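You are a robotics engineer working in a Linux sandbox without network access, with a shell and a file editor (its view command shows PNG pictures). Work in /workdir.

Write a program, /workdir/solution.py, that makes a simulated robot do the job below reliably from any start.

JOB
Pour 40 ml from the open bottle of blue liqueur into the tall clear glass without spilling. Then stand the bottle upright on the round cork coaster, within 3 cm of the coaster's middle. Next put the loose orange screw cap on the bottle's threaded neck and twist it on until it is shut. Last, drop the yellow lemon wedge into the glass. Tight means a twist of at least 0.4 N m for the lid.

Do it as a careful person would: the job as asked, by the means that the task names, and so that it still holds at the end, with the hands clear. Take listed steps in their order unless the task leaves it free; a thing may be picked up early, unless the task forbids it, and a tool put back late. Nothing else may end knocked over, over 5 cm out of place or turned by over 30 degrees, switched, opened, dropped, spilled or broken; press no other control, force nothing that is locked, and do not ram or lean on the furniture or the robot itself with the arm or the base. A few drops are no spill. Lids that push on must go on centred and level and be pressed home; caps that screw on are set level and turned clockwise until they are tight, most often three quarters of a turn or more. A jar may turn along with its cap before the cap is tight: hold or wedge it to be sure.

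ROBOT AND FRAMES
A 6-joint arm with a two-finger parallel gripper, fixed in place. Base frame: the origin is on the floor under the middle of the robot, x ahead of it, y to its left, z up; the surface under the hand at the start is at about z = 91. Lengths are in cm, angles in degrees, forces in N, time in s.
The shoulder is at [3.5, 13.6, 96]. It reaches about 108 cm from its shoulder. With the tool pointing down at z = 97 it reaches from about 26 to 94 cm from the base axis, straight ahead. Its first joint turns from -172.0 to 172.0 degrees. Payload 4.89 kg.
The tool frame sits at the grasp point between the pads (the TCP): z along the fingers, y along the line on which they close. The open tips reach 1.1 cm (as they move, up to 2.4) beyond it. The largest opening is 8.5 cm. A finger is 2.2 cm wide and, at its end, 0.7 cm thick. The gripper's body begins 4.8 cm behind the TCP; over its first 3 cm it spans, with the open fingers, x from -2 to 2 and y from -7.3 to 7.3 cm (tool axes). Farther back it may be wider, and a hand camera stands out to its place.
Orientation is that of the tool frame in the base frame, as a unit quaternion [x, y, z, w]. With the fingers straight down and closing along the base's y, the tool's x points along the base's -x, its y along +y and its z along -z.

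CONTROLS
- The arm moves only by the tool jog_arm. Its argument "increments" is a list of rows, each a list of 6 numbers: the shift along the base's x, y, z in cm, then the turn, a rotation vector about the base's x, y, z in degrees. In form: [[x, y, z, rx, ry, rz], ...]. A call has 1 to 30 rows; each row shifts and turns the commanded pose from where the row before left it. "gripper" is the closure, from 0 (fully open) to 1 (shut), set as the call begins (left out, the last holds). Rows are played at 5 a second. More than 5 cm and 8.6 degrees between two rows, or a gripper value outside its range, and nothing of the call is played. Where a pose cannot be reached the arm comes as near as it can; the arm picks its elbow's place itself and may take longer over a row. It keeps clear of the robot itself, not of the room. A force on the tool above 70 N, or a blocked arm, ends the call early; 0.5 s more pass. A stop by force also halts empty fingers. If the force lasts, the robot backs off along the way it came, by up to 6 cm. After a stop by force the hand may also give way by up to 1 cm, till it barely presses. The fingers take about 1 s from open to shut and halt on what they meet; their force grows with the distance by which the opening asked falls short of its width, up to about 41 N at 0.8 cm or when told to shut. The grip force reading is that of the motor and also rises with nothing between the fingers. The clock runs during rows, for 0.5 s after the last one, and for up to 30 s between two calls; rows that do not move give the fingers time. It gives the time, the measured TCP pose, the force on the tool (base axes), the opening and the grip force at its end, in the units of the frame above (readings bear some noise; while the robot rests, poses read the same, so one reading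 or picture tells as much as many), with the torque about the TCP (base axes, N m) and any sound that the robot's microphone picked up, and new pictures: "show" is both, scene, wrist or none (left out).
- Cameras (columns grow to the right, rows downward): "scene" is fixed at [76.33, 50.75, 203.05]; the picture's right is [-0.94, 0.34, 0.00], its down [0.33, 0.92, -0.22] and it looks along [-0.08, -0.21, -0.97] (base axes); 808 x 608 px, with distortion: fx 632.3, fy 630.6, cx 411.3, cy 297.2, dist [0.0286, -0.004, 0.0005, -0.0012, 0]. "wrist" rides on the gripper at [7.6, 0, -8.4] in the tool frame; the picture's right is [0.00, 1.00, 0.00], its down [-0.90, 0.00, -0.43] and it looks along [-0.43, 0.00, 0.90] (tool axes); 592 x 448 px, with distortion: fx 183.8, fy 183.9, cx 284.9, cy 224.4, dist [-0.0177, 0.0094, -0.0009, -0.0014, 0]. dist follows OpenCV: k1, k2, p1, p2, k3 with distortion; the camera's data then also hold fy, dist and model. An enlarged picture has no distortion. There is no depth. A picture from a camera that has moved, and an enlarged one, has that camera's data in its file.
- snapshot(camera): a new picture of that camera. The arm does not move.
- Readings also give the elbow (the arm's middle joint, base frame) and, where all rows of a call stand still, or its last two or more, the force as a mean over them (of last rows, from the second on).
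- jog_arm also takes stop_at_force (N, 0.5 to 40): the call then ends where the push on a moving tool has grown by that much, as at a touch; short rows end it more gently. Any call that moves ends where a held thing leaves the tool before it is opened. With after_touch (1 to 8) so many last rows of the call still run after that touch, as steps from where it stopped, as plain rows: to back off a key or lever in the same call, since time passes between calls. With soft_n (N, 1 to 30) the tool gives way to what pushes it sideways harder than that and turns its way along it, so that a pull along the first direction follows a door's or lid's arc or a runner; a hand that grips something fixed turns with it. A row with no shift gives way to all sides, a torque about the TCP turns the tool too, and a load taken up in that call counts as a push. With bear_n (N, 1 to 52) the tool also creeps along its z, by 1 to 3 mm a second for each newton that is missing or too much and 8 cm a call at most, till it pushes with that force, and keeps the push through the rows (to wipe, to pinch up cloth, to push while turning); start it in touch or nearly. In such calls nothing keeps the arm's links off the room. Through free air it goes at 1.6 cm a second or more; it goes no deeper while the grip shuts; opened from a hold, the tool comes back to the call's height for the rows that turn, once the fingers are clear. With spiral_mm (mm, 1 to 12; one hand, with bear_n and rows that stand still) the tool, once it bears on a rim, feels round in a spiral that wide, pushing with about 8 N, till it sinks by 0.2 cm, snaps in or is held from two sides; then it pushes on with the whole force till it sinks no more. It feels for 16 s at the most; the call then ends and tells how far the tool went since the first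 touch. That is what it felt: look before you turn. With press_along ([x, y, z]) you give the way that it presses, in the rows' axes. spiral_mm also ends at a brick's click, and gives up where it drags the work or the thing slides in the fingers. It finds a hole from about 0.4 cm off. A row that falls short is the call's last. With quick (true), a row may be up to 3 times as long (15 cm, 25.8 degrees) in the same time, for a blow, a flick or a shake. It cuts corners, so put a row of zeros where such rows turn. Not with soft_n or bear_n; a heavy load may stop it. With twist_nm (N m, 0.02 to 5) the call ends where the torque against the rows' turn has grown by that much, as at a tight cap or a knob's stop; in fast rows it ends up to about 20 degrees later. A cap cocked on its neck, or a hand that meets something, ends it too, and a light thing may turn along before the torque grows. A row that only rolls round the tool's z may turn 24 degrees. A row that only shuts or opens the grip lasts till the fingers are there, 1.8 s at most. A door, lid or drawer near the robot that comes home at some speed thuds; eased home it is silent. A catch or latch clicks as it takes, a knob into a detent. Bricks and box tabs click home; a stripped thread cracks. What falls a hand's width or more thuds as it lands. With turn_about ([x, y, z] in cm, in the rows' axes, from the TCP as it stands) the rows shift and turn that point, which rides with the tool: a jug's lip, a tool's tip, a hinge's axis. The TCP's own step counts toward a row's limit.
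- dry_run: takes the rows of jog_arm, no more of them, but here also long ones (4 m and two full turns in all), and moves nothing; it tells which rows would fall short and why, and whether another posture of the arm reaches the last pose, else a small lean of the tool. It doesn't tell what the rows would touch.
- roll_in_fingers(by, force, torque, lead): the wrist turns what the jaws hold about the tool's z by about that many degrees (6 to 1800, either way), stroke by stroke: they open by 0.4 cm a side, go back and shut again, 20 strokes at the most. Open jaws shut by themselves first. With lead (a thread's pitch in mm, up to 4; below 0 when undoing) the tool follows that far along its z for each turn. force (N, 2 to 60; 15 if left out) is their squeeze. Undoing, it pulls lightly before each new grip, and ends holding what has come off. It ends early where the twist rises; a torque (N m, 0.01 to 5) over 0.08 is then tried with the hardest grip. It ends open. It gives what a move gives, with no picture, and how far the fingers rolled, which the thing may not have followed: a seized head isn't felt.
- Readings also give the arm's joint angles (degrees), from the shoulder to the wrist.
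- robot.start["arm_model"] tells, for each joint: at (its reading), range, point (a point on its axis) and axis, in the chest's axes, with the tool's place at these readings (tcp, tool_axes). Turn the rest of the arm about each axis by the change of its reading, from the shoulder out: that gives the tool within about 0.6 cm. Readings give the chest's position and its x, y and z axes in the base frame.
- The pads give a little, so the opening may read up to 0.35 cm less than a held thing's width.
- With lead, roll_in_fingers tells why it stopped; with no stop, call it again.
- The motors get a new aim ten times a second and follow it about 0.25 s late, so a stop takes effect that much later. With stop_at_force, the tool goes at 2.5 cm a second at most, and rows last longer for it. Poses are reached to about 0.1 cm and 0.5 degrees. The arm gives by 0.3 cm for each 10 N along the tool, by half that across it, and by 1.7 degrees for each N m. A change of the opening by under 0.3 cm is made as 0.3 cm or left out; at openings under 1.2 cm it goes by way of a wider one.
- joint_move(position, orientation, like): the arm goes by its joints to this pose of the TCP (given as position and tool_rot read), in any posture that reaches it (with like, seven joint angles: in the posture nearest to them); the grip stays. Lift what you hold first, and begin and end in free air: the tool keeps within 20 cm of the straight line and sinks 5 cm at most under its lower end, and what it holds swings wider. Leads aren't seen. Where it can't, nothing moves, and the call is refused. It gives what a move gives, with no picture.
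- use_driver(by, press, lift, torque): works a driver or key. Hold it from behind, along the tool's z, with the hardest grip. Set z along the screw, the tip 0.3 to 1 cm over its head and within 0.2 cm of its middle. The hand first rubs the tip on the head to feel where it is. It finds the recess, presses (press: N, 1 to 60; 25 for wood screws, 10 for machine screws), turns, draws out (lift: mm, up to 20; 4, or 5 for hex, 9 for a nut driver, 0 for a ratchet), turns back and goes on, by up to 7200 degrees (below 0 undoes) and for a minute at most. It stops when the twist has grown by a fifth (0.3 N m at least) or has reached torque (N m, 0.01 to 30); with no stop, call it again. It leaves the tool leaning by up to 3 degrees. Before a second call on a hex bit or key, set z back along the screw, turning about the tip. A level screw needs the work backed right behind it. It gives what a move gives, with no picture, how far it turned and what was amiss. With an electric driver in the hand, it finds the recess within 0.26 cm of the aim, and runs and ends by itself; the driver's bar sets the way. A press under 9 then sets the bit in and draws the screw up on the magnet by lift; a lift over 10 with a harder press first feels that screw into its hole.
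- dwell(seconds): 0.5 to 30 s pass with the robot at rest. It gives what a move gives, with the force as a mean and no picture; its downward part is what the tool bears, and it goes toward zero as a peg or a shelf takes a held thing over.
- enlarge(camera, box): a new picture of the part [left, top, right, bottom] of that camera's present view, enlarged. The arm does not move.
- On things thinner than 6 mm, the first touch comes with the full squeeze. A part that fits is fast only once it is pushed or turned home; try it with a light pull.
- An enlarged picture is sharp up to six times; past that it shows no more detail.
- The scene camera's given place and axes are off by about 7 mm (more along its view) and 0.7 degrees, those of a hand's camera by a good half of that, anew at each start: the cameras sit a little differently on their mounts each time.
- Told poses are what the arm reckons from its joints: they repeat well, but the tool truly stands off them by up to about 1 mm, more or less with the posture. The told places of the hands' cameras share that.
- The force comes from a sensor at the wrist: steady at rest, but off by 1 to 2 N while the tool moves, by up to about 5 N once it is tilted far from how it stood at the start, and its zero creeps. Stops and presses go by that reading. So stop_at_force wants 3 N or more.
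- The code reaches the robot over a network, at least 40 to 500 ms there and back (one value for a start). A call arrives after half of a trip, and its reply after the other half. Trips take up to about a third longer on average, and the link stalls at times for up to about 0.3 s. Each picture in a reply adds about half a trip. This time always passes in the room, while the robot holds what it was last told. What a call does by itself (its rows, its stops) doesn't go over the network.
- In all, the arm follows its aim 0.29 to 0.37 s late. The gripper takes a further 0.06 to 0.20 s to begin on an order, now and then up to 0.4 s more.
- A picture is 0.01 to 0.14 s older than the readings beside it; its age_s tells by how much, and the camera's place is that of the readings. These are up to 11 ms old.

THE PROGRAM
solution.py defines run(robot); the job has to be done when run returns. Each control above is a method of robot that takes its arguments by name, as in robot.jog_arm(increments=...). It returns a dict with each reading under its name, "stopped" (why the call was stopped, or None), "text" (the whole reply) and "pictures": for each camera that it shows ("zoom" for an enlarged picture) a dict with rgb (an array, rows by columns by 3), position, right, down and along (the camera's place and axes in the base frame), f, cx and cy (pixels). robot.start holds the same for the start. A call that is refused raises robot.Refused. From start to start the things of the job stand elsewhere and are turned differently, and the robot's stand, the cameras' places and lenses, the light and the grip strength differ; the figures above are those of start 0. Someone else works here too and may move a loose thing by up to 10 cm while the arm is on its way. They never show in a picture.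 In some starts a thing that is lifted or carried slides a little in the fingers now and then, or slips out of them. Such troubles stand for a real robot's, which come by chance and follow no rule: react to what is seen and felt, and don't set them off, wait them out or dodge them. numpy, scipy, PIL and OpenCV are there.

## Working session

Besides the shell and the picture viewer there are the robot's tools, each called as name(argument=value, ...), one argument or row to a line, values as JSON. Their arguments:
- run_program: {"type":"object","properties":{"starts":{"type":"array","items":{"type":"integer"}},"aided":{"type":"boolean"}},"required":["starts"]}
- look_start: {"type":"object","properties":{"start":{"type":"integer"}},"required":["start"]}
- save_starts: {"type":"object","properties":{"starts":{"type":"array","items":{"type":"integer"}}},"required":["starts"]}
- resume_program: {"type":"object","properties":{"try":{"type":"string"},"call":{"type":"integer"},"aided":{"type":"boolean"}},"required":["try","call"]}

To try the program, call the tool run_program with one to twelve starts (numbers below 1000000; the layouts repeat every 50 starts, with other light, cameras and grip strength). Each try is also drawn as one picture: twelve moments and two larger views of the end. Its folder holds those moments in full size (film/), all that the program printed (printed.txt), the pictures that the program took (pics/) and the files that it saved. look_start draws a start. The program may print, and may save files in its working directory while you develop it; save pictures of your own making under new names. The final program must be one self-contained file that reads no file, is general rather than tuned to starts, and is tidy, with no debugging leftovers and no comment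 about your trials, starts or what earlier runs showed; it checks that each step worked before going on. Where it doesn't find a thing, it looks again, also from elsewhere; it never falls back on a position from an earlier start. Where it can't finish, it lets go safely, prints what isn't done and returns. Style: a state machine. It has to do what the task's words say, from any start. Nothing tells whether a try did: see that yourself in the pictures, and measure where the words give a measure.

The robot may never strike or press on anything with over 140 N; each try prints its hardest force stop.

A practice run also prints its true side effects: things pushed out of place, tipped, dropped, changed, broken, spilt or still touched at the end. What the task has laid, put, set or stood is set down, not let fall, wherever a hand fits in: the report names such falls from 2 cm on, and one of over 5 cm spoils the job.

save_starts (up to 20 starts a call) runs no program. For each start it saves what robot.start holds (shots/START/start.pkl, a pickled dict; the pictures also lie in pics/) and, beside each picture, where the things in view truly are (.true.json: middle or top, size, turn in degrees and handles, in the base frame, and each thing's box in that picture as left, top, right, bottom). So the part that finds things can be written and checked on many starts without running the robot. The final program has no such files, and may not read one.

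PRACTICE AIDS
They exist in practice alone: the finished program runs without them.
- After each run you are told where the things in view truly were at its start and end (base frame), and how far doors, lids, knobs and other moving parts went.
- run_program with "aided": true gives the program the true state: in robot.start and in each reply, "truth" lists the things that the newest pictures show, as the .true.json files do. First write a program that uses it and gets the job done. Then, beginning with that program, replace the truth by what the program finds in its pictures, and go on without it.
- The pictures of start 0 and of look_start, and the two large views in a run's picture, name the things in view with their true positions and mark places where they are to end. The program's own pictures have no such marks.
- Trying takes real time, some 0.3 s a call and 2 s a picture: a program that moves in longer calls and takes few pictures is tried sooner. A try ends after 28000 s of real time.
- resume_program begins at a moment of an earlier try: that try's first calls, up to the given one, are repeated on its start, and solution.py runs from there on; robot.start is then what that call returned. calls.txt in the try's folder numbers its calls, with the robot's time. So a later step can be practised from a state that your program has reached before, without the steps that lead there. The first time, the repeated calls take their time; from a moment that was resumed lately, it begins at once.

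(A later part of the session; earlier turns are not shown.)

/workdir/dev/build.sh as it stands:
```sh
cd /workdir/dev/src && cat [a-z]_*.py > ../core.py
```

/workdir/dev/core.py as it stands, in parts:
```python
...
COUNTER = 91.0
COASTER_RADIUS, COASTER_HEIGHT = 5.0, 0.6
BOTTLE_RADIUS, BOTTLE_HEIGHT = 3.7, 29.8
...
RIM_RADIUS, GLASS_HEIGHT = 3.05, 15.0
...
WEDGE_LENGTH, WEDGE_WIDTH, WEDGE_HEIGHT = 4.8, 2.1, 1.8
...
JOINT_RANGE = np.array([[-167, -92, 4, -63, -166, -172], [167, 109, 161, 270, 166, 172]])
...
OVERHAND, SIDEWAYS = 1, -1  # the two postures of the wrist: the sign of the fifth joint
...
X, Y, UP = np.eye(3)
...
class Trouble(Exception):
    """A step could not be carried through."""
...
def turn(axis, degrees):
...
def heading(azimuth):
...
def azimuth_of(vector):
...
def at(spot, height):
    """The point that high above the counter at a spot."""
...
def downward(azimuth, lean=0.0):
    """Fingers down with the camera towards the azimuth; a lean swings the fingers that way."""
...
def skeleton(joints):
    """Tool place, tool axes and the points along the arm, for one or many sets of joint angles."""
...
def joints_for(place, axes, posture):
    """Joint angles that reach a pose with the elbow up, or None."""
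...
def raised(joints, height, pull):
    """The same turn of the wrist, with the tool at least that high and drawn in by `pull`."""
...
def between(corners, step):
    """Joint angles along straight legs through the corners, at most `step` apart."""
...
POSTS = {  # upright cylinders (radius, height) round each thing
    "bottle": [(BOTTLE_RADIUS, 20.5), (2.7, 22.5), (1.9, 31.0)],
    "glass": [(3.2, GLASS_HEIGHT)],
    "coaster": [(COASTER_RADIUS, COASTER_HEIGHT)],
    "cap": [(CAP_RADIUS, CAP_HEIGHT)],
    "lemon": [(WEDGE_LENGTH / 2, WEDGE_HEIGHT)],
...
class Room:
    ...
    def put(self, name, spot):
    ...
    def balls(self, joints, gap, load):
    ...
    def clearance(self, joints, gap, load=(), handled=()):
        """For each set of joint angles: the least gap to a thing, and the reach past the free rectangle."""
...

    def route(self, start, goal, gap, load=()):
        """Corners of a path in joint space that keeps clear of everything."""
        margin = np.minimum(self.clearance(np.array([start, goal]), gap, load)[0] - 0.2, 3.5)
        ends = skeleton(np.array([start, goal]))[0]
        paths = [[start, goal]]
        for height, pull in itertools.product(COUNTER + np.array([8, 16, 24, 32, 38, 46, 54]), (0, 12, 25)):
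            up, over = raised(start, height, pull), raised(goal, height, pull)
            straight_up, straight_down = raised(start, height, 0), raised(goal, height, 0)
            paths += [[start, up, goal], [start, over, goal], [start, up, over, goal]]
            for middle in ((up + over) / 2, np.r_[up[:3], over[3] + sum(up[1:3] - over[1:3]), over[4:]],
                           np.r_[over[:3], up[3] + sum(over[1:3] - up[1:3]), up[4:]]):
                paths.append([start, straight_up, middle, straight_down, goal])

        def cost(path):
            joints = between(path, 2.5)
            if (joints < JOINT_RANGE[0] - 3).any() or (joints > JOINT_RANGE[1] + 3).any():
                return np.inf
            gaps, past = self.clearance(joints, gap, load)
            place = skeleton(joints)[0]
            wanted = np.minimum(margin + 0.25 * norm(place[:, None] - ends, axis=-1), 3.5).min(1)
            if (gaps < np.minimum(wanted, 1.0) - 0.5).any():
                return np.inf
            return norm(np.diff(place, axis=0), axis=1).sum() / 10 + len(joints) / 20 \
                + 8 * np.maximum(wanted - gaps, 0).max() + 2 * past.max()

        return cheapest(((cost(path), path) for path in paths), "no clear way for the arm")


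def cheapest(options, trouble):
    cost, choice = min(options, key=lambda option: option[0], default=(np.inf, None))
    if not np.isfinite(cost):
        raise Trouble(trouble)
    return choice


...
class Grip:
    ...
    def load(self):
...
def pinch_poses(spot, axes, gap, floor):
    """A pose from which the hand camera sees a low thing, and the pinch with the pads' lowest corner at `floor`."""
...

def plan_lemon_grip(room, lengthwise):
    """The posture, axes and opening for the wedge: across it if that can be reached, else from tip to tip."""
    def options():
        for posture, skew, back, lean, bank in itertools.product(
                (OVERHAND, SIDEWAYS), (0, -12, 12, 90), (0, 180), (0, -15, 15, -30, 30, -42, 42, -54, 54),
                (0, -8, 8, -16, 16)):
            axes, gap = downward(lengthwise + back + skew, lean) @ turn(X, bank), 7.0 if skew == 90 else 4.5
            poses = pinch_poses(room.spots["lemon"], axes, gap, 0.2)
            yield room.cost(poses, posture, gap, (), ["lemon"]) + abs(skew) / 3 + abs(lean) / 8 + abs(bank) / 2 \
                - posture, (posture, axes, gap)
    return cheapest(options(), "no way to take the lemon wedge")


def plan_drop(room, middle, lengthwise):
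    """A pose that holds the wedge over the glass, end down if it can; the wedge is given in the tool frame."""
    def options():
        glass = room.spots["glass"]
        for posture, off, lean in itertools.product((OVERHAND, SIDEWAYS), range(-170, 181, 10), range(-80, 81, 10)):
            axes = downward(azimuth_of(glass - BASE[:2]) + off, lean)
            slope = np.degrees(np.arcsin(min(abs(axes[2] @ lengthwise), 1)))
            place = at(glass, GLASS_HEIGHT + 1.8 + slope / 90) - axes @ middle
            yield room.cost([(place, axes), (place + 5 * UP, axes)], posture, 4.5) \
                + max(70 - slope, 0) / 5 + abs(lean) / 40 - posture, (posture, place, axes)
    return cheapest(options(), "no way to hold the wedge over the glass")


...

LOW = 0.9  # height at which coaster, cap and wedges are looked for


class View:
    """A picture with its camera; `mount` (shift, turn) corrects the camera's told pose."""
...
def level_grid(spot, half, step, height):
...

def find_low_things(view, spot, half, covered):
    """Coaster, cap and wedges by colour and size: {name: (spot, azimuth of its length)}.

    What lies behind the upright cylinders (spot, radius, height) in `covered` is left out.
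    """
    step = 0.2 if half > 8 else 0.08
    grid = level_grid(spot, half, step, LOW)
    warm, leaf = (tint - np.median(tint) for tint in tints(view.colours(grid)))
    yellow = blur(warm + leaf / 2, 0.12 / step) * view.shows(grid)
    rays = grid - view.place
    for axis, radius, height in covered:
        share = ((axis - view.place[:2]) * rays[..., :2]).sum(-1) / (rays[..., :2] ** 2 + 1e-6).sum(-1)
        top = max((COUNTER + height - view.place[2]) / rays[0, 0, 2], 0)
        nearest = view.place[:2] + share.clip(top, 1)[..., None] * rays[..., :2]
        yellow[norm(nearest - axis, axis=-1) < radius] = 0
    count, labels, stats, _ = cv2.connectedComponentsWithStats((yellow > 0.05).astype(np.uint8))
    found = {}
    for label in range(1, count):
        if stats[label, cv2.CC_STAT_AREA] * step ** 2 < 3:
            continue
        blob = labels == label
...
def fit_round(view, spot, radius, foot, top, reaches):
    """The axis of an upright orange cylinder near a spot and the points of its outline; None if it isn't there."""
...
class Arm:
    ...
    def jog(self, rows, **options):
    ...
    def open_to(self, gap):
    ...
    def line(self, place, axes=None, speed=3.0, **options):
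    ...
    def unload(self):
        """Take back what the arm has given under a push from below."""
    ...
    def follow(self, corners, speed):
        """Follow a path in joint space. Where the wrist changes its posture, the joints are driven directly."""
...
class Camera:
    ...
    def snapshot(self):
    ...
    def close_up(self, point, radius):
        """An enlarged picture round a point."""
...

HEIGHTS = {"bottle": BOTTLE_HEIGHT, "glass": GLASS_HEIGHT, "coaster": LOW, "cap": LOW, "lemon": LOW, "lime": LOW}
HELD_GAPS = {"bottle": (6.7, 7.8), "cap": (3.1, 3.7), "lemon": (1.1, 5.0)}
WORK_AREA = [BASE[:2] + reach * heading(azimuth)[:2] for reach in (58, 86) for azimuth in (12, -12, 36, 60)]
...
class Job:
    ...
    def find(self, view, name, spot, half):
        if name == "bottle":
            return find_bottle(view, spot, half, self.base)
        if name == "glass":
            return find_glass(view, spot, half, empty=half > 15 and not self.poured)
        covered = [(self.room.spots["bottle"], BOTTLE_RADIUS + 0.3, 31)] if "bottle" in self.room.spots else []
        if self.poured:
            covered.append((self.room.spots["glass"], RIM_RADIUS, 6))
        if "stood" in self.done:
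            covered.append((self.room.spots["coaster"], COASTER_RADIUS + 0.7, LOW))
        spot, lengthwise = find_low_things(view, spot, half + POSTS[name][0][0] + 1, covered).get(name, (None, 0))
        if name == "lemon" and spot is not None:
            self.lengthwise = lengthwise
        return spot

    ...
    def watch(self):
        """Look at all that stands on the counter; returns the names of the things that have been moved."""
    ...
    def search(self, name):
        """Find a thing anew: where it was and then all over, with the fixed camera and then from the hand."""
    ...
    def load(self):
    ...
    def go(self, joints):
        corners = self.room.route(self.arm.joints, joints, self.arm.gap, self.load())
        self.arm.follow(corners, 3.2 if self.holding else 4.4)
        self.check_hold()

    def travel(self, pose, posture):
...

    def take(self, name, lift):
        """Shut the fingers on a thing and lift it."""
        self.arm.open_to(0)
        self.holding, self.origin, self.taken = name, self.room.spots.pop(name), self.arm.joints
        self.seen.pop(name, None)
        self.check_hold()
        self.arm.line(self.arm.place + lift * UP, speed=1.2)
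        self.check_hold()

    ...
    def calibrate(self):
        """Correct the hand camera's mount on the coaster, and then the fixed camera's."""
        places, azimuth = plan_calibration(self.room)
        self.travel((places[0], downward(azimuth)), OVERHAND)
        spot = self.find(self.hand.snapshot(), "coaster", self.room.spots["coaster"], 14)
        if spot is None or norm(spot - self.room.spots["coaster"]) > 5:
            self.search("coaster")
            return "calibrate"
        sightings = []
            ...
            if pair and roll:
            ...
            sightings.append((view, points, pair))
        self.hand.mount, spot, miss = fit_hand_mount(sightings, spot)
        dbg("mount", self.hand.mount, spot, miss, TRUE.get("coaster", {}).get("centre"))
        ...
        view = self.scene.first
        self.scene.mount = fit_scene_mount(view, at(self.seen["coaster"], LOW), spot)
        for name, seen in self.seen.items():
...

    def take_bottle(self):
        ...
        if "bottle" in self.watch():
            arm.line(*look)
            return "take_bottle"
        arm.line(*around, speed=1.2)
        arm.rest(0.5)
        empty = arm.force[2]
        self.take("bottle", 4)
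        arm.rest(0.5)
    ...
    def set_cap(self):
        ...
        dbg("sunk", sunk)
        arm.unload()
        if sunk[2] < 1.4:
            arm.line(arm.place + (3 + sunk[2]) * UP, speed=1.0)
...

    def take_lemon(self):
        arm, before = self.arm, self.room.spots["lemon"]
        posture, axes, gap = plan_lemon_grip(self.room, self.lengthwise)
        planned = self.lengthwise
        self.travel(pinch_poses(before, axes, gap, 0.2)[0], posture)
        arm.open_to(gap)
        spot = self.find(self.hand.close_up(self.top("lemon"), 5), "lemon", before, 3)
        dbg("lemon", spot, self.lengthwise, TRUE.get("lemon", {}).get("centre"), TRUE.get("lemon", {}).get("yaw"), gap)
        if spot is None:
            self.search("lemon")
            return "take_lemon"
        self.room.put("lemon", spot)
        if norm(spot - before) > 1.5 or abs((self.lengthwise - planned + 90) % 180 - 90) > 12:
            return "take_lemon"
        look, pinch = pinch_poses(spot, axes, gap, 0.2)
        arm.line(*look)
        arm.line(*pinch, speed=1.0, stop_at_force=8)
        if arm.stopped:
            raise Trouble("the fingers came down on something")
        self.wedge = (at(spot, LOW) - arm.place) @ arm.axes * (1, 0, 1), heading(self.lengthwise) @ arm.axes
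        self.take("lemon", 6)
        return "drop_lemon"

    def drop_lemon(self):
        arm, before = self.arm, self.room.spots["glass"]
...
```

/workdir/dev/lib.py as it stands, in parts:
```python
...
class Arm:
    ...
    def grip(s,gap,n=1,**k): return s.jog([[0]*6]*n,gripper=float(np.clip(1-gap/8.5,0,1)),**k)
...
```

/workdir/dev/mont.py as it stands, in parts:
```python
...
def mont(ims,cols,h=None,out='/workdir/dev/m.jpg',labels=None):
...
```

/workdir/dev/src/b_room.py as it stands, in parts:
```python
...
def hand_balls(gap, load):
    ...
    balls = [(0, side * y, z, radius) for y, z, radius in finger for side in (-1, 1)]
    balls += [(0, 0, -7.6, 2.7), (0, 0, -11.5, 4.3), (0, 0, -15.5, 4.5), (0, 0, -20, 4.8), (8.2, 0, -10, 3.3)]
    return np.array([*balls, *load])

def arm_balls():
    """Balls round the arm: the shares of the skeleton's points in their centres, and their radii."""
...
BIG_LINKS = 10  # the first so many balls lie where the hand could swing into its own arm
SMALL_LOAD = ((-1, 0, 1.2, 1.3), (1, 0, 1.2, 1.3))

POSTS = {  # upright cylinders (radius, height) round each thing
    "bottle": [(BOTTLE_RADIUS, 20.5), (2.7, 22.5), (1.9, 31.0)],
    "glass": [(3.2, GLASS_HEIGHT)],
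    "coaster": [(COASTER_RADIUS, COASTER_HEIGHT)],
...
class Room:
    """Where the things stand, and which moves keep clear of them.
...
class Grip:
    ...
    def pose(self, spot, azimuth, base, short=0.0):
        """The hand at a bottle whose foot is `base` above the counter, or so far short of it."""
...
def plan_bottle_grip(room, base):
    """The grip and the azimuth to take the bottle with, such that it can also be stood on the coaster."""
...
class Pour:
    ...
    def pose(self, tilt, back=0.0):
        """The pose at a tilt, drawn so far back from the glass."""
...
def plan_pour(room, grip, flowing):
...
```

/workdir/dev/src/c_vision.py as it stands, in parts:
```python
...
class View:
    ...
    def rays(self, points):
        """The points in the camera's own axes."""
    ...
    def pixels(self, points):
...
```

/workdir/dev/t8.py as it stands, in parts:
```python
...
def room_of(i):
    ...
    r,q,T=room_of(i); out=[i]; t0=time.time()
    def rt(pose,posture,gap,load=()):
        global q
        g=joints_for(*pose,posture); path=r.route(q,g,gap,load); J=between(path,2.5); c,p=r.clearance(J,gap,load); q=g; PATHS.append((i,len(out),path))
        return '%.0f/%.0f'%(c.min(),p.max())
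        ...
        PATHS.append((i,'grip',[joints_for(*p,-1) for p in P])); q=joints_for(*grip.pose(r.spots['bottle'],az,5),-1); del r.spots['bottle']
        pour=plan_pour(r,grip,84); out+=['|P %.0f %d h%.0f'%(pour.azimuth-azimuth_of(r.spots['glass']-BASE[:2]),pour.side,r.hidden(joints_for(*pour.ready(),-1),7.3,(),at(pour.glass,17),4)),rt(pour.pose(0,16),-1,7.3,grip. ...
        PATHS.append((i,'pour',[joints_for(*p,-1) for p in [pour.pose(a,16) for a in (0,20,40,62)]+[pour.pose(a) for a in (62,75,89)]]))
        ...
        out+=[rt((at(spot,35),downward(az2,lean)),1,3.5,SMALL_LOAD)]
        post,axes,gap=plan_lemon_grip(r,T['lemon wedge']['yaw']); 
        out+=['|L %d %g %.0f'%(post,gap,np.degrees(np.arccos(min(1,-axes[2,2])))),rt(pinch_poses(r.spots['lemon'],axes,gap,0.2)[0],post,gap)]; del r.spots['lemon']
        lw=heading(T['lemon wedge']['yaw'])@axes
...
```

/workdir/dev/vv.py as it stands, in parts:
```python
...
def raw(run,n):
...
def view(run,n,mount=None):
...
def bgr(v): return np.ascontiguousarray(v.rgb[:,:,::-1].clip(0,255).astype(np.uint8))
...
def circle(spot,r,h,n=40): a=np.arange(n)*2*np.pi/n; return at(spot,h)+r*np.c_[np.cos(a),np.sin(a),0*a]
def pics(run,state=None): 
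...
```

View /workdir/dev/m.jpg

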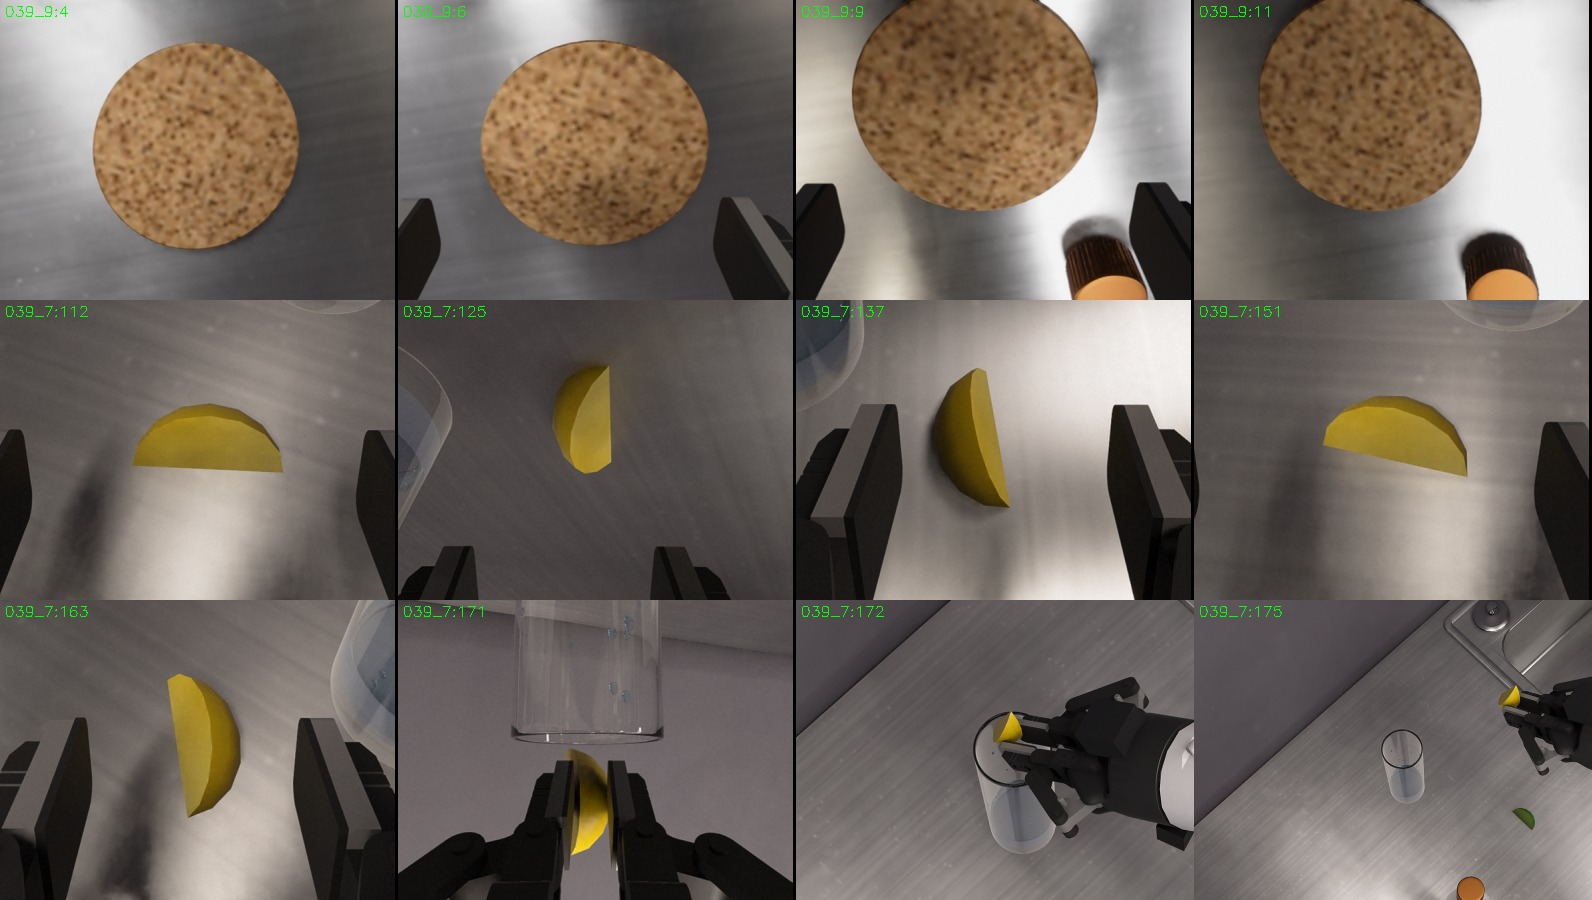

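```bash
cd /workdir/dev; cat > s1.py <<'E'
from vv import *
import core
for run in ('031_start1','031_start2','031_start3','037_start4','039_start7'):
  for n in pics(run,'take_lemon'):
    v=view(run,n); T=v.T['lemon']; 
    if v.place[2]>160: continue
    o=[]
    for h in (0.9,0.6,0.4):
        core.LOW=h; f=find_low_things(v,T[:2],6.4,[]).get('lemon')
        if f: d=(v.place-T)[:2]; d/=norm(d); e=f[0]-T[:2]; o.append('%.2f/%.2f'%(e@d,np.cross(d,e)))
    print(run,n,'elev %.0f'%np.degrees(np.arctan2(v.place[2]-T[2],norm((v.place-T)[:2]))),o)
class U(pickle.Unpickler):
    def persistent_load(s,i): return None
n,name,job=U(open('/workdir/runs/039_start7/ck_141.pkl','rb')).load()
r=job.room; j=joints_for(np.array([95.13,21.87,93.9]),job.arm.axes,np.sign(job.arm.joints[4])); print(j); print(skeleton(j)[2])
c,rad=r.balls(j,4.5,()); c=c[0]
for s in ([76.8,12.9],[77.5,11.6]):
  for R,H in ((3.7,18.5),(2.7,21.5),(1.8,30.7)):
    b=norm(c[:,:2]-s,axis=1)-R; a=c[:,2]-COUNTER-H; g=np.where((b>0)&(a>0),np.hypot(a,b),np.maximum(a,b))-rad; print(s,R,H,g.argmin(),g.min().round(2),c[g.argmin()])
E
python s1.py 2>/dev/null; python - <<'E'
import cv2
from mont import mont
import glob
f=sorted(glob.glob('/workdir/runs/039_start7/film/*'))
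print([x.split('/')[-1] for x in f])
E
```

```text
031_start1 140 elev 62 ['0.43/0.11', '0.28/0.11', '0.18/0.11']
031_start1 145 elev 51 []
031_start2 149 elev 66 ['0.17/-0.24', '0.05/-0.24', '-0.05/-0.25']
031_start2 154 elev 53 []
031_start3 163 elev 64 ['0.19/-0.14', '0.05/-0.14', '-0.06/-0.14']
031_start3 168 elev 53 []
037_start4 98 elev 65 ['0.39/0.06', '0.26/0.07', '0.17/0.06']
039_start7 112 elev 67 ['0.54/-0.10', '0.42/-0.10', '0.35/-0.10']
039_start7 125 elev 40 ['0.56/-0.31', '0.23/-0.32']
039_start7 137 elev 67 ['0.38/0.23', '0.26/0.24', '0.17/0.24']
039_start7 151 elev 66 ['0.50/-0.22', '0.38/-0.23', '0.29/-0.23']
039_start7 163 elev 68 ['0.34/-0.28', '0.23/-0.28', '0.15/-0.29']
039_start7 197 elev 40 []
[  17.25   65.13   39.94  128.71  141.54 -130.54]
[[  2.03  12.8   96.  ]
 [ 38.85  24.23 113.87]
 [ 42.82  11.44 113.87]
 [ 78.97  22.66 103.68]
 [ 75.    35.46 103.68]
 [ 83.75  38.18 107.69]]
[76.8, 12.9] 3.7 18.5 10 -0.42 [ 72.95  20.79 105.38]
[76.8, 12.9] 2.7 21.5 10 0.58 [ 72.95  20.79 105.38]
[76.8, 12.9] 1.8 30.7 10 1.48 [ 72.95  20.79 105.38]
[77.5, 11.6] 3.7 18.5 10 1.06 [ 72.95  20.79 105.38]
[77.5, 11.6] 2.7 21.5 10 2.06 [ 72.95  20.79 105.38]
[77.5, 11.6] 1.8 30.7 10 2.96 [ 72.95  20.79 105.38]
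['00_0s.png', '01_27s.png', '02_48s.png', '03_68s.png', '04_92s.png', '05_115s.png', '06_153s.png', '07_200s.png', '08_253s.png', '09_304s.png', '10_366s.png', '11_422s.png']
```

```bash
cd /workdir/dev; cat > ed.py <<'E'
def sub(p,a,b,cnt=1):
    s=open(p).read(); assert a in s,(p,a); open(p,'w').write(s.replace(a,b) if cnt==0 else s.replace(a,b,cnt))
def cut(p,a,b,new):
    s=open(p).read(); i=s.index(a); j=s.index(b,i); open(p,'w').write(s[:i]+new+s[j:])
A,B,C,D,J=['/workdir/dev/src/%s.py'%n for n in ('a_head','b_room','c_vision','d_robot','e_job')]
E
python - <<'E'
from ed import *
cut(B,"def arm_balls():","SMALL_LOAD =",'''ARM_BALLS = [  # the point of the skeleton, the share of the way from it to the next, and the radius
    *[(0, share, 6.5) for share in (0.2, 0.4, 0.6, 0.8, 1.0)], (1, -0.15, 7.5), (2, 0, 8.0),
    *[(2, share, 5.3) for share in (0.17, 0.33, 0.5, 0.67, 0.83)],
    *[(3, share, 5.5) for share in (-0.19, 0.15, 0.55)], *[(4, share, 5.5) for share in (-0.25, 0.3, 1.0)]]
ARM_SHARES = np.array([np.eye(6)[point] * (1 - share) + np.eye(6)[point + 1] * share for point, share, _ in ARM_BALLS])
ARM_RADII = np.array(ARM_BALLS)[:, 2]
BIG_LINKS = 11  # the first so many balls lie where the hand could swing into its own arm
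''')
sub(B,"(0, 0, -20, 4.8), (8.2","(0, 0, -20, 4.8), (0, 0, -26.7, 5.5),\n              (8.2")
sub(B,'''[(BOTTLE_RADIUS, 20.5), (2.7, 22.5), (1.9, 31.0)]''','''[(4.3, 20.0), (3.2, 22.5), (2.4, 31.0)]''')
sub(B,'[(3.2, GLASS_HEIGHT)]','[(3.7, GLASS_HEIGHT)]')
E
sh build.sh; cat > s1.py <<'E'
from vv import *
ims=[]
for run,k in (('039_start7',0),('039_start7',2),('039_start8',2),('037_start4',2)):
    ns=[n for n in pics(run) if raw(run,n)['position'][2]>160 and raw(run,n).get('dist') is not None and raw(run,n)['f']<900]
    v=view(run,ns[min(k,len(ns)-1)]); p,a=v.d['tool']; im=bgr(v)
    j=joints_for(p,a,-1); c,rad=Room(v.place).balls(j,8.5,())
    for x,r in zip(c[0],rad): cv2.circle(im,tuple(int(t) for t in v.pixels(x)),int(r*v.focal[0]/v.rays(x)[2]),(0,255,0),1)
    ims.append(im)
mont(ims,2,480)
E
python s1.py
```

```text
(no output)
```

View /workdir/dev/m.jpg

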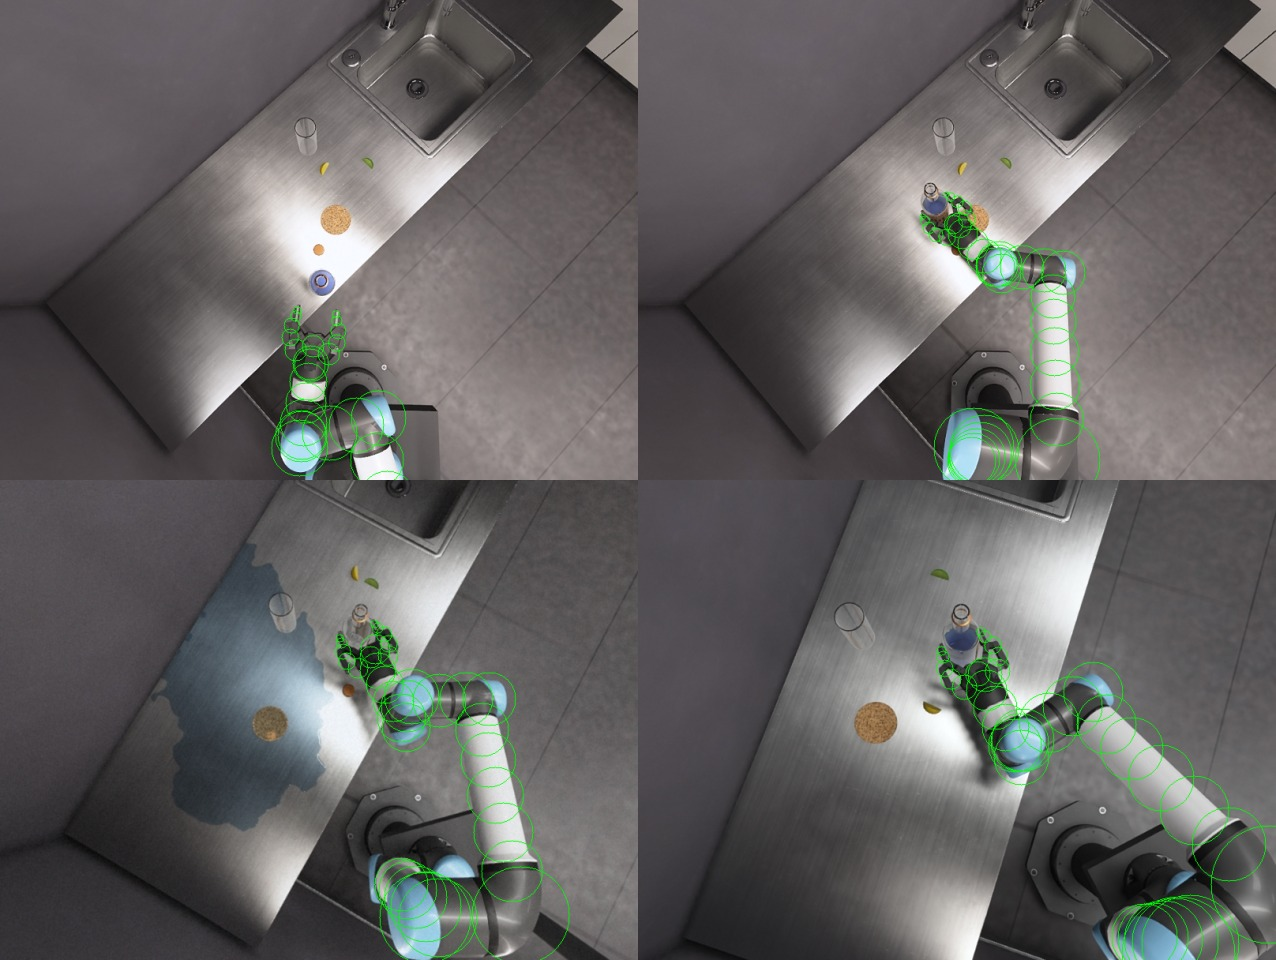

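```bash
cd /workdir/dev; python - <<'E'
from ed import *
sub(B,"(1, -0.15, 7.5), (2, 0, 8.0)","(1, -0.15, 7.0), (2, 0, 6.5)")
cut(B,"    def route(self","def cheapest(",'''    def route(self, start, goal, gap, load, upright):
        """Corners of a path in joint space that keeps clear of everything, and the load upright if asked."""
        margin = np.minimum(self.clearance(np.array([start, goal]), gap, load)[0] - 0.2, 3.5)
        ends = skeleton(np.array([start, goal]))[0]

        def cost(path):
            joints = between(path, 2.5)
            if (joints < JOINT_RANGE[0] - 3).any() or (joints > JOINT_RANGE[1] + 3).any():
                return np.inf
            gaps, past = self.clearance(joints, gap, load)
            place = skeleton(joints)[0]
            wanted = np.minimum(margin + 0.25 * norm(place[:, None] - ends, axis=-1), 3.5).min(1)
            if (gaps < np.minimum(wanted, 1.0) - 0.5).any():
                return np.inf
            return norm(np.diff(place, axis=0), axis=1).sum() / 10 + abs(np.diff(joints, axis=0)).max(1).sum() / 50 \\
                + 8 * np.maximum(wanted - gaps, 0).max() + 2 * past.max()

        paths = upright_paths(start, goal) if upright else free_paths(start, goal)
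        return cheapest(((cost(path), path) for path in paths), "no clear way for the arm")


def free_paths(start, goal):
    """Ways between two sets of joint angles: direct, or raised and drawn in."""
    yield [start, goal]
    for height, pull in itertools.product(COUNTER + np.array([8, 16, 24, 32, 38, 46, 54]), (0, 12, 25)):
        up, over = raised(start, height, pull), raised(goal, height, pull)
        yield from ([start, up, goal], [start, over, goal], [start, up, over, goal])
        for middle in ((up + over) / 2, np.r_[up[:3], over[3] + sum(up[1:3] - over[1:3]), over[4:]],
                       np.r_[over[:3], up[3] + sum(over[1:3] - up[1:3]), up[4:]]):
            yield [start, raised(start, height, 0), middle, raised(goal, height, 0), goal]


def upright_paths(start, goal):
    """Ways on which the tool goes up, across and down, and turns only about the vertical."""
    (here, there), axes, _ = skeleton(np.array([start, goal]))
    spin = np.diff([(azimuth_of(each[:, 2]) + 155) % 360 for each in axes])[0]
    middle = (here + there) / 2
    for rise, shift, share in itertools.product((0, 3, 8, 16), (0, *range(45, 361, 45)), (0.5, 0.0, 1.0)):
        top = max(here[2], there[2]) + rise
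        corners = np.array([[*here, 0], [*here[:2], top, 0],
                            [*(middle + 14 * bool(shift) * heading(shift))[:2], top, share * spin],
                            [*there[:2], top, spin], [*there, spin]])
        path = [start]
        for *place, angle in between(corners, 4.0)[1:-1]:
            path.append(joints_for(np.array(place), turn(UP, angle) @ axes[0], SIDEWAYS))
            if path[-1] is None or abs(path[-1] - path[-2]).max() > 45:
                break
        else:
            if abs(goal - path[-1]).max() < 45:
                yield path + [goal]


''')
sub(J,"self.arm.gap, self.load())\n        self.arm.follow","self.arm.gap, self.load(), self.holding == \"bottle\")\n        self.arm.follow")
cut(B,"def plan_lemon_grip(","def plan_drop(",'''def plan_lemon_grip(room, lengthwise):
    """The posture and axes for a pinch across the wedge."""
    def options():
        for posture, skew, back, lean, bank in itertools.product(
                (OVERHAND, SIDEWAYS), (0, -12, 12), (0, 180), range(-56, 57, 14), (0, -8, 8, -16, 16)):
            axes = downward(lengthwise + back + skew, lean) @ turn(X, bank)
            poses = pinch_poses(room.spots["lemon"], axes, 4.5, 0.2)
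            yield room.cost(poses, posture, 4.5, (), ["lemon"]) + abs(skew) / 3 + abs(lean) / 8 + abs(bank) / 2 \\
                - posture, (posture, axes)
    return cheapest(options(), "no way to take the lemon wedge")


''')
sub(C,'''LOW = 0.9  # height at which coaster, cap and wedges are looked for


''','')
sub(C,"def find_low_things(view, spot, half, covered):","def find_low_things(view, spot, half, height, covered):")
sub(C,"grid = level_grid(spot, half, step, LOW)","grid = level_grid(spot, half, step, height)")
sub(C,"for axis, radius, height in covered:","for axis, radius, tall in covered:"); sub(C,"max((COUNTER + height - view.place[2])","max((COUNTER + tall - view.place[2])")
sub(J,'"coaster": LOW, "cap": LOW, "lemon": LOW, "lime": LOW}','"coaster": 0.4, "cap": 1.2, "lemon": 0.3, "lime": 0.3}')
sub(J,"COASTER_RADIUS + 0.7, LOW))","COASTER_RADIUS + 0.7, COASTER_HEIGHT))")
sub(J,'''        spot, lengthwise = find_low_things(view, spot, half + POSTS[name][0][0] + 1, covered).get(name, (None, 0))
''','''        found = find_low_things(view, spot, half + POSTS[name][0][0] + 1, HEIGHTS[name], covered)
        spot, lengthwise = found.get(name, (None, 0))
''')
sub(J,'at(self.seen["coaster"], LOW)','at(self.seen["coaster"], HEIGHTS["coaster"])')
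sub(J,"(at(spot, LOW) - arm.place)","(at(spot, WEDGE_HEIGHT / 2) - arm.place)")
cut(J,'''        spot = self.find(self.hand.snapshot(), "coaster"''','''        self.hand.mount, spot, miss''','''        spot, sightings = self.room.spots["coaster"], []
        for pair, roll in ((0, 0), (1, 0), (1, 180), (0, 180)):
            if pair and roll:
                self.arm.jog([[0, 0, 0, 0, 0, -20]] * 9)
            if sightings:
                self.arm.line(places[pair], downward(azimuth - roll))
            view = self.hand.close_up(self.top("coaster"), COASTER_RADIUS + 3.5)
            centre = self.find(view, "coaster", spot, 5)
            if centre is not None:
                centre, points = fit_round(view, centre, COASTER_RADIUS, 0.0, COASTER_HEIGHT, (1.2, 0.8))
            if centre is None or norm(centre - spot) > 4:
                self.search("coaster")
                return "calibrate"
            sightings.append((view, points, pair))
''')
cut(J,"    def take_lemon(self):","    def drop_lemon(",'''    def take_lemon(self):
        arm = self.arm
        self.watch()
        before, planned = self.room.spots["lemon"], self.lengthwise
        posture, axes = plan_lemon_grip(self.room, planned)
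        arm.open_to(4.5)
        self.travel(pinch_poses(before, axes, 4.5, 0.2)[0], posture)
        spot = self.find(self.hand.close_up(self.top("lemon"), 5), "lemon", before, 3)
        dbg("lemon", spot, self.lengthwise, TRUE.get("lemon", {}).get("centre"), TRUE.get("lemon", {}).get("yaw"), "lean", np.degrees(np.arccos(min(1, -axes[2, 2]))))
        if spot is None:
            self.search("lemon")
            return "take_lemon"
        self.room.put("lemon", spot)
        if norm(spot - before) > 1.5 or abs((self.lengthwise - planned + 90) % 180 - 90) > 12:
            return "take_lemon"
        self.descend(*pinch_poses(spot, axes, 4.5, 0.2))
        self.wedge = (at(spot, WEDGE_HEIGHT / 2) - arm.place) @ arm.axes * (1, 0, 1), heading(self.lengthwise) @ arm.axes
        self.take("lemon", 6)
        return "drop_lemon"

''')
sub(J,'''        arm.line(*look)
        arm.line(*pinch, speed=1.0, stop_at_force=8)
        if arm.stopped:
            raise Trouble("the fingers came down on something")
''','''        self.descend(look, pinch)
''')
sub(J,'''    def take(self, name, lift):''','''    def descend(self, look, pinch):
        self.arm.line(*look)
        self.arm.line(*pinch, speed=1.0, stop_at_force=8)
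        if self.arm.stopped:
            raise Trouble("the fingers came down on something")

    def take(self, name, lift):''')
sub(J,'''        self.arm.open_to(0)
        self.holding, self.origin''','''        self.arm.open_to(SQUEEZES[name])
        self.holding, self.origin''')
sub(J,'''HELD_GAPS = {"bottle": (6.7, 7.8), "cap": (3.1, 3.7), "lemon": (1.1, 5.0)}''','''SQUEEZES = {"bottle": 0.0, "cap": 0.0, "lemon": 1.35}  # the opening asked
HELD_GAPS = {"bottle": (6.7, 7.8), "cap": (3.1, 3.7), "lemon": (1.5, 2.8)}''')
sub(J,'''        arm.unload()
        arm.follow([arm.joints, np.r_[above''','''        self.room.put("bottle", arm.place)
        arm.unload()
        arm.follow([arm.joints, np.r_[above''')
s=open('t8.py').read()
s=s.replace("def rt(pose,posture,gap,load=()):","def rt(pose,posture,gap,load=(),up=False):").replace("r.route(q,g,gap,load)","r.route(q,g,gap,load,up)").replace("7.3,grip.load())","7.3,grip.load(),True)")
s=s.replace("post,axes,gap=plan_lemon_grip(r,T['lemon wedge']['yaw']); ","post,axes=plan_lemon_grip(r,T['lemon wedge']['yaw']); gap=4.5").replace("'|L %d %g %.0f'%(post,gap,","'|L %d %.0f'%(post,").replace(" h%.0f'%(pour.azimuth"," h%.0f'%(pour.azimuth")
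open('t8.py','w').write(s)
E
sh build.sh; python - <<'E'
from core import *
np.set_printoptions(precision=1,suppress=True,linewidth=200)
L=[(25,-41),(30,-29.5),(35,-21.3),(40,-18.7),(50,-16.3),(60,-15.7),(70,-16.5),(80,-13),(90,-10.2),(100,-7),(110,-3),(120,1),(130,5.3),(-90,-9.5)]
J=np.array([[a,b,80,70,90,0] for a,b in L]); C=ARM_SHARES@skeleton(J)[2]
def g(v): return (norm(C[...,:2]-v[:2],axis=-1)-ARM_RADII).min(1)-v[2]
r=least_squares(g,[-10,-15,2],loss='soft_l1',f_scale=0.5); print(r.x,r.fun)
E
(python t8.py $(seq 0 24) > a.txt &  python t8.py $(seq 25 49) > b.txt; wait); cat a.txt b.txt | sed 's/ h0//g'
```

```text
[ -8.1 -22.6   8.3] [ 0.8 -2.  -1.  -0.5  0.1  0.4  0.2  0.8 -0.1 -0.4 -0.   0.3  0.2 -0.1]
0 cal 7 5/0 |B 12 0 0 5/0 |P 0 -1 4/0 |S 0 4/0 |C 1 0 320 3/0 2/0 |L 1 43 2/0 |D 1 84 2/0 t4
1 cal 7 0/0 |B 12 0 0 4/0 |P 0 1 4/0 |S 0 4/0 |C 1 0 320 2/0 1/0 |L 1 14 2/0 |D 1 74 5/0 t4
2 cal 7 7/0 |B 12 0 0 5/0 |P 8 1 4/0 |S 0 4/0 |C 1 0 320 4/0 1/0 |L 1 0 2/0 |D 1 70 4/0 t4
3 cal 7 6/0 |B 12 0 0 4/0 |P 0 -1 4/0 |S 8 4/0 |C 1 0 320 3/0 1/0 |L 1 0 2/0 |D 1 70 4/0 t4
4 cal 18 -0/0 |B 12 0 -40 3/0 |P -24 -1 4/0 |S 0 4/0 |C 1 -10 160 4/0 1/0 |L 1 0 2/0 |D 1 70 4/0 t4
5 cal 7 5/0 |B 12 0 0 5/0 |P -16 1 4/0 |S 0 4/0 |C 1 0 320 3/4 1/3 |L 1 0 2/0 |D 1 70 4/0 t4
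6 cal 7 3/0 |B 12 0 -24 3/0 |P 0 -1 2/0 |S -16 2/0 |C 1 0 320 2/0 1/0 |L 1 0 2/0 |D 1 70 3/0 t4
7 cal 18 5/0 |B 12 0 -32 3/0 |P 32 1 4/0 |S 0 4/0 |C 1 -10 160 4/0 1/0 TROUBLE no way to take the lemon wedge t3
8 cal 18 6/0 |B 16.3 12 80 5/0 TROUBLE no clear way for the arm t1
9 cal 7 -0/0 |B 12 0 0 1/0 |P 0 -1 3/0 |S 0 3/0 |C 1 -10 160 4/0 1/0 |L 1 14 2/0 |D 1 74 2/0 t3
10 cal 7 7/0 |B 12 0 -32 1/0 |P 24 1 2/0 |S 0 2/0 |C 1 0 320 4/0 1/0 |L 1 0 2/1 |D 1 70 2/1 t3
11 cal 7 -0/0 |B 12 0 0 5/0 |P 0 -1 2/0 |S -40 2/0 |C 1 0 320 0/0 2/0 |L 1 0 2/0 |D 1 70 4/0 t4
12 cal 7 7/0 |B 12 0 0 4/0 |P 0 1 4/0 |S -40 4/0 |C -1 10 320 1/0 1/4 |L 1 28 2/0 |D 1 78 3/0 t4
13 cal 7 3/0 |B 16.3 12 88 4/0 TROUBLE no clear way for the arm t1
14 cal 7 6/0 |B 12 0 0 4/0 |P 0 -1 2/0 |S 0 2/0 |C 1 0 320 3/0 2/0 |L 1 0 2/0 |D 1 70 3/0 t4
15 cal 7 0/0 |B 12 0 8 3/0 |P 24 1 4/0 |S -40 4/0 |C 1 -10 320 2/0 1/0 |L 1 0 2/1 |D 1 70 3/1 t5
16 cal 7 2/0 |B 16.3 12 72 4/0 TROUBLE no clear way for the arm t1
17 cal 11 0/0 |B 12 0 0 5/0 |P 0 -1 2/0 |S 0 2/0 |C 1 -20 120 4/0 1/0 |L 1 0 2/0 |D 1 70 4/0 t3
18 cal 7 2/0 |B 16.3 22 0 4/2 |P -32 1 3/16 TROUBLE no clear way for the arm t2
19 cal 7 7/0 |B 12 0 0 4/0 |P 0 1 4/0 |S -40 4/0 |C 1 -10 320 0/0 1/0 |L 1 0 2/0 |D 1 70 4/0 t4
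20 cal 7 5/0 |B 16.3 22 -8 4/0 |P -8 1 3/2 |S 0 4/0 |C 1 -10 160 4/0 1/0 |L 1 14 2/0 |D 1 74 5/0 t3
21 cal 7 6/0 |B 12 0 0 5/0 |P 0 -1 3/0 |S 0 3/0 |C 1 0 320 4/0 1/0 |L 1 14 2/0 |D 1 74 4/0 t4
22 cal 7 6/0 |B 12 0 -40 1/0 |P 24 1 4/0 |S 0 4/0 |C 1 -20 100 4/0 1/0 |L 1 21 2/0 |D 1 72 2/0 t3
23 cal 7 3/0 |B 12 0 0 2/0 |P 0 -1 2/0 |S -40 2/0 |C 1 10 320 -0/0 1/0 |L 1 28 2/0 |D 1 78 4/0 t4
24 cal 7 1/0 |B 12 0 0 4/0 |P 0 1 3/0 |S 0 4/0 |C 1 0 320 4/0 1/0 |L 1 14 2/0 |D 1 74 4/0 t3
25 cal 7 1/0 |B 16.3 12 0 5/0 |P -16 -1 4/0 TROUBLE no clear way for the arm t2
26 cal 7 4/0 |B 12 0 0 4/0 |P 0 -1 4/0 |S -40 4/0 |C 1 -10 320 3/0 1/0 |L 1 14 2/0 |D 1 74 3/0 t5
27 cal 7 7/0 |B 12 0 0 4/0 |P -40 -1 2/0 |S 0 2/0 |C 1 0 320 4/0 2/0 |L 1 0 2/0 |D 1 70 4/0 t5
28 cal 7 -0/0 |B 12 0 0 4/0 |P -8 -1 4/0 |S 0 4/0 |C 1 -20 120 4/0 1/0 |L 1 14 2/2 |D 1 74 3/2 t3
29 cal 7 7/0 |B 12 0 -32 3/2 |P -16 -1 4/0 |S 0 4/0 |C 1 0 320 2/0 1/0 |L 1 28 2/0 |D 1 78 2/0 t4
30 cal 7 0/0 |B 12 0 0 5/0 |P 0 1 4/0 |S 0 4/0 |C 1 0 320 3/0 1/0 |L 1 16 1/0 |D 1 74 1/0 t4
31 cal 7 -0/0 |B 16.3 12 0 4/0 |P -40 -1 4/0 |S -40 4/0 |C 1 0 320 2/0 1/0 |L 1 56 2/5 |D 1 77 3/5 t5
32 cal 7 2/0 |B 12 0 0 5/0 |P 0 1 4/0 |S 0 4/0 |C 1 0 320 3/0 1/0 |L 1 0 2/0 |D 1 70 2/0 t4
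33 cal 18 2/0 |B 16.3 12 80 5/0 |P 72 1 3/0 TROUBLE no clear way for the arm t2
34 cal 7 7/0 |B 12 0 0 4/0 |P -16 -1 4/0 |S -40 4/0 |C 1 0 320 3/2 1/0 |L 1 0 2/0 |D 1 70 3/0 t4
35 cal 7 5/0 |B 12 0 0 4/0 |P 0 -1 4/0 |S 0 4/0 |C 1 0 320 3/0 1/0 |L 1 0 2/0 |D 1 70 4/0 t4
36 cal 7 5/0 |B 12 0 0 4/1 |P -8 1 3/0 |S -32 3/0 |C 1 0 320 2/0 1/0 |L 1 0 2/0 |D 1 70 4/0 t4
37 cal 7 4/0 |B 12 0 -24 4/0 |P 0 -1 4/0 |S -40 4/0 |C 1 0 320 3/1 1/0 |L 1 14 2/0 |D 1 74 4/0 t4
38 cal 7 2/0 |B 12 0 0 4/0 |P 0 -1 4/0 |S -32 4/0 |C 1 0 320 3/0 1/0 |L 1 0 2/3 |D 1 70 4/3 t5
39 cal 7 0/0 |B 12 0 0 4/1 |P 8 1 4/0 |S 0 4/0 |C 1 0 320 4/3 1/3 |L 1 0 2/0 |D 1 70 5/0 t4
40 cal 11 7/0 |B 12 0 -24 2/2 |P 16 1 4/0 |S 8 4/0 |C 1 0 320 2/0 1/0 |L 1 0 2/0 |D 1 70 3/0 t4
41 cal 7 2/1 |B 16.3 12 0 4/0 |P -24 -1 1/0 TROUBLE no clear way for the arm t2
42 cal 7 7/0 |B 12 0 0 4/0 |P -24 -1 4/0 |S -40 4/0 |C 1 -20 320 2/0 1/0 |L 1 14 2/0 |D 1 74 4/0 t4
43 cal 7 6/0 |B 12 0 0 4/1 |P 16 1 4/0 |S 0 4/0 |C 1 0 320 3/0 2/0 |L 1 0 2/3 |D 1 70 4/3 t4
44 cal 7 7/0 |B 12 0 0 4/0 |P 0 1 4/0 |S -40 4/0 |C 1 -10 320 2/0 1/0 |L 1 0 2/0 |D 1 80 2/0 t4
45 cal 7 3/1 |B 16.3 12 0 3/0 |P 0 -1 4/0 TROUBLE no clear way for the arm t1
46 cal 7 4/0 |B 16.3 12 88 4/0 TROUBLE no clear way for the arm t1
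47 cal 7 5/0 |B 12 0 0 4/0 |P 0 1 4/0 |S 8 4/0 |C 1 0 320 4/0 1/0 |L 1 28 2/0 |D 1 78 4/0 t4
48 cal 7 -0/0 |B 12 0 0 4/0 |P 24 1 4/0 |S 0 4/0 |C 1 -20 120 4/0 1/0 |L 1 0 2/0 |D 1 70 4/0 t3
49 cal 7 0/0 |B 12 0 8 3/0 |P 0 -1 3/0 |S 0 4/0 |C 1 -10 120 4/0 1/0 |L 1 0 2/3 |D 1 70 3/3 t3
```

```bash
cd /workdir/dev; cat > s1.py <<'E'
from t8 import *
r,q,T=room_of(8); grip,az=plan_bottle_grip(r,0); s=joints_for(*grip.pose(r.spots['bottle'],az,4),-1); del r.spots['bottle']
pour=plan_pour(r,grip,86); g=joints_for(*pour.pose(0,16),-1); print(s,g)
(a,b),A,_=skeleton(np.array([s,g])); spin=pour.azimuth-az
for t in np.linspace(0,1,16):
    j=joints_for(a+(b-a)*t+8*UP,turn(UP,spin*t)@A[0],-1); print(round(t,2),j,None if j is None else r.clearance(j,7.3,grip.load()))
print(len(list(upright_paths(s,g))))
E
python s1.py
```

```text
[ -11.6   26.4  107.5  243.1  -39.1 -164.9] [-13.6   6.6 101.4   5.1 -68.3  -4.8]
0.0 [ -11.6   19.5  103.2  231.9  -39.1 -164.9] (array([4.1]), array([0.]))
0.07 [ -14.8   18.6  104.2  233.9  -35.5 -162.6] (array([3.8]), array([0.]))
0.13 [ -17.8   17.9  105.   236.3  -31.5 -159.7] (array([3.3]), array([0.]))
0.2 [ -20.3   17.2  105.5  239.6  -27.4 -155.8] (array([2.8]), array([0.]))
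0.27 [ -22.5   16.8  105.4  244.2  -23.  -150. ] (array([2.2]), array([0.]))
0.33 [ -24.2   16.5  104.3  251.3  -18.6 -141. ] (array([1.5]), array([0.]))
0.4 [ -25.5   16.2  101.4  262.9  -14.7 -125.7] (array([0.8]), array([0.]))
0.47 None None
0.53 [-26.5  11.2  93.1 -54.  -12.9 -67.8] (array([2.2]), array([0.]))
0.6 [-26.1   6.6  93.4 -34.8 -17.2 -43.5] (array([4.2]), array([0.]))
0.67 [-25.2   3.4  94.7 -23.2 -23.6 -29.1] (array([5.5]), array([0.]))
0.73 [-23.7   1.7  95.6 -16.3 -31.3 -20.5] (array([6.3]), array([0.]))
0.8 [-21.7   1.1  95.8 -12.  -39.9 -14.7] (array([6.7]), array([0.]))
0.87 [-19.2   1.4  95.3  -9.3 -49.  -10.6] (array([7.]), array([0.]))
0.93 [-16.5   2.5  94.   -7.6 -58.6  -7.5] (array([7.]), array([0.]))
1.0 [-13.6   4.3  92.   -6.6 -68.3  -4.8] (array([7.]), array([0.]))
0
```

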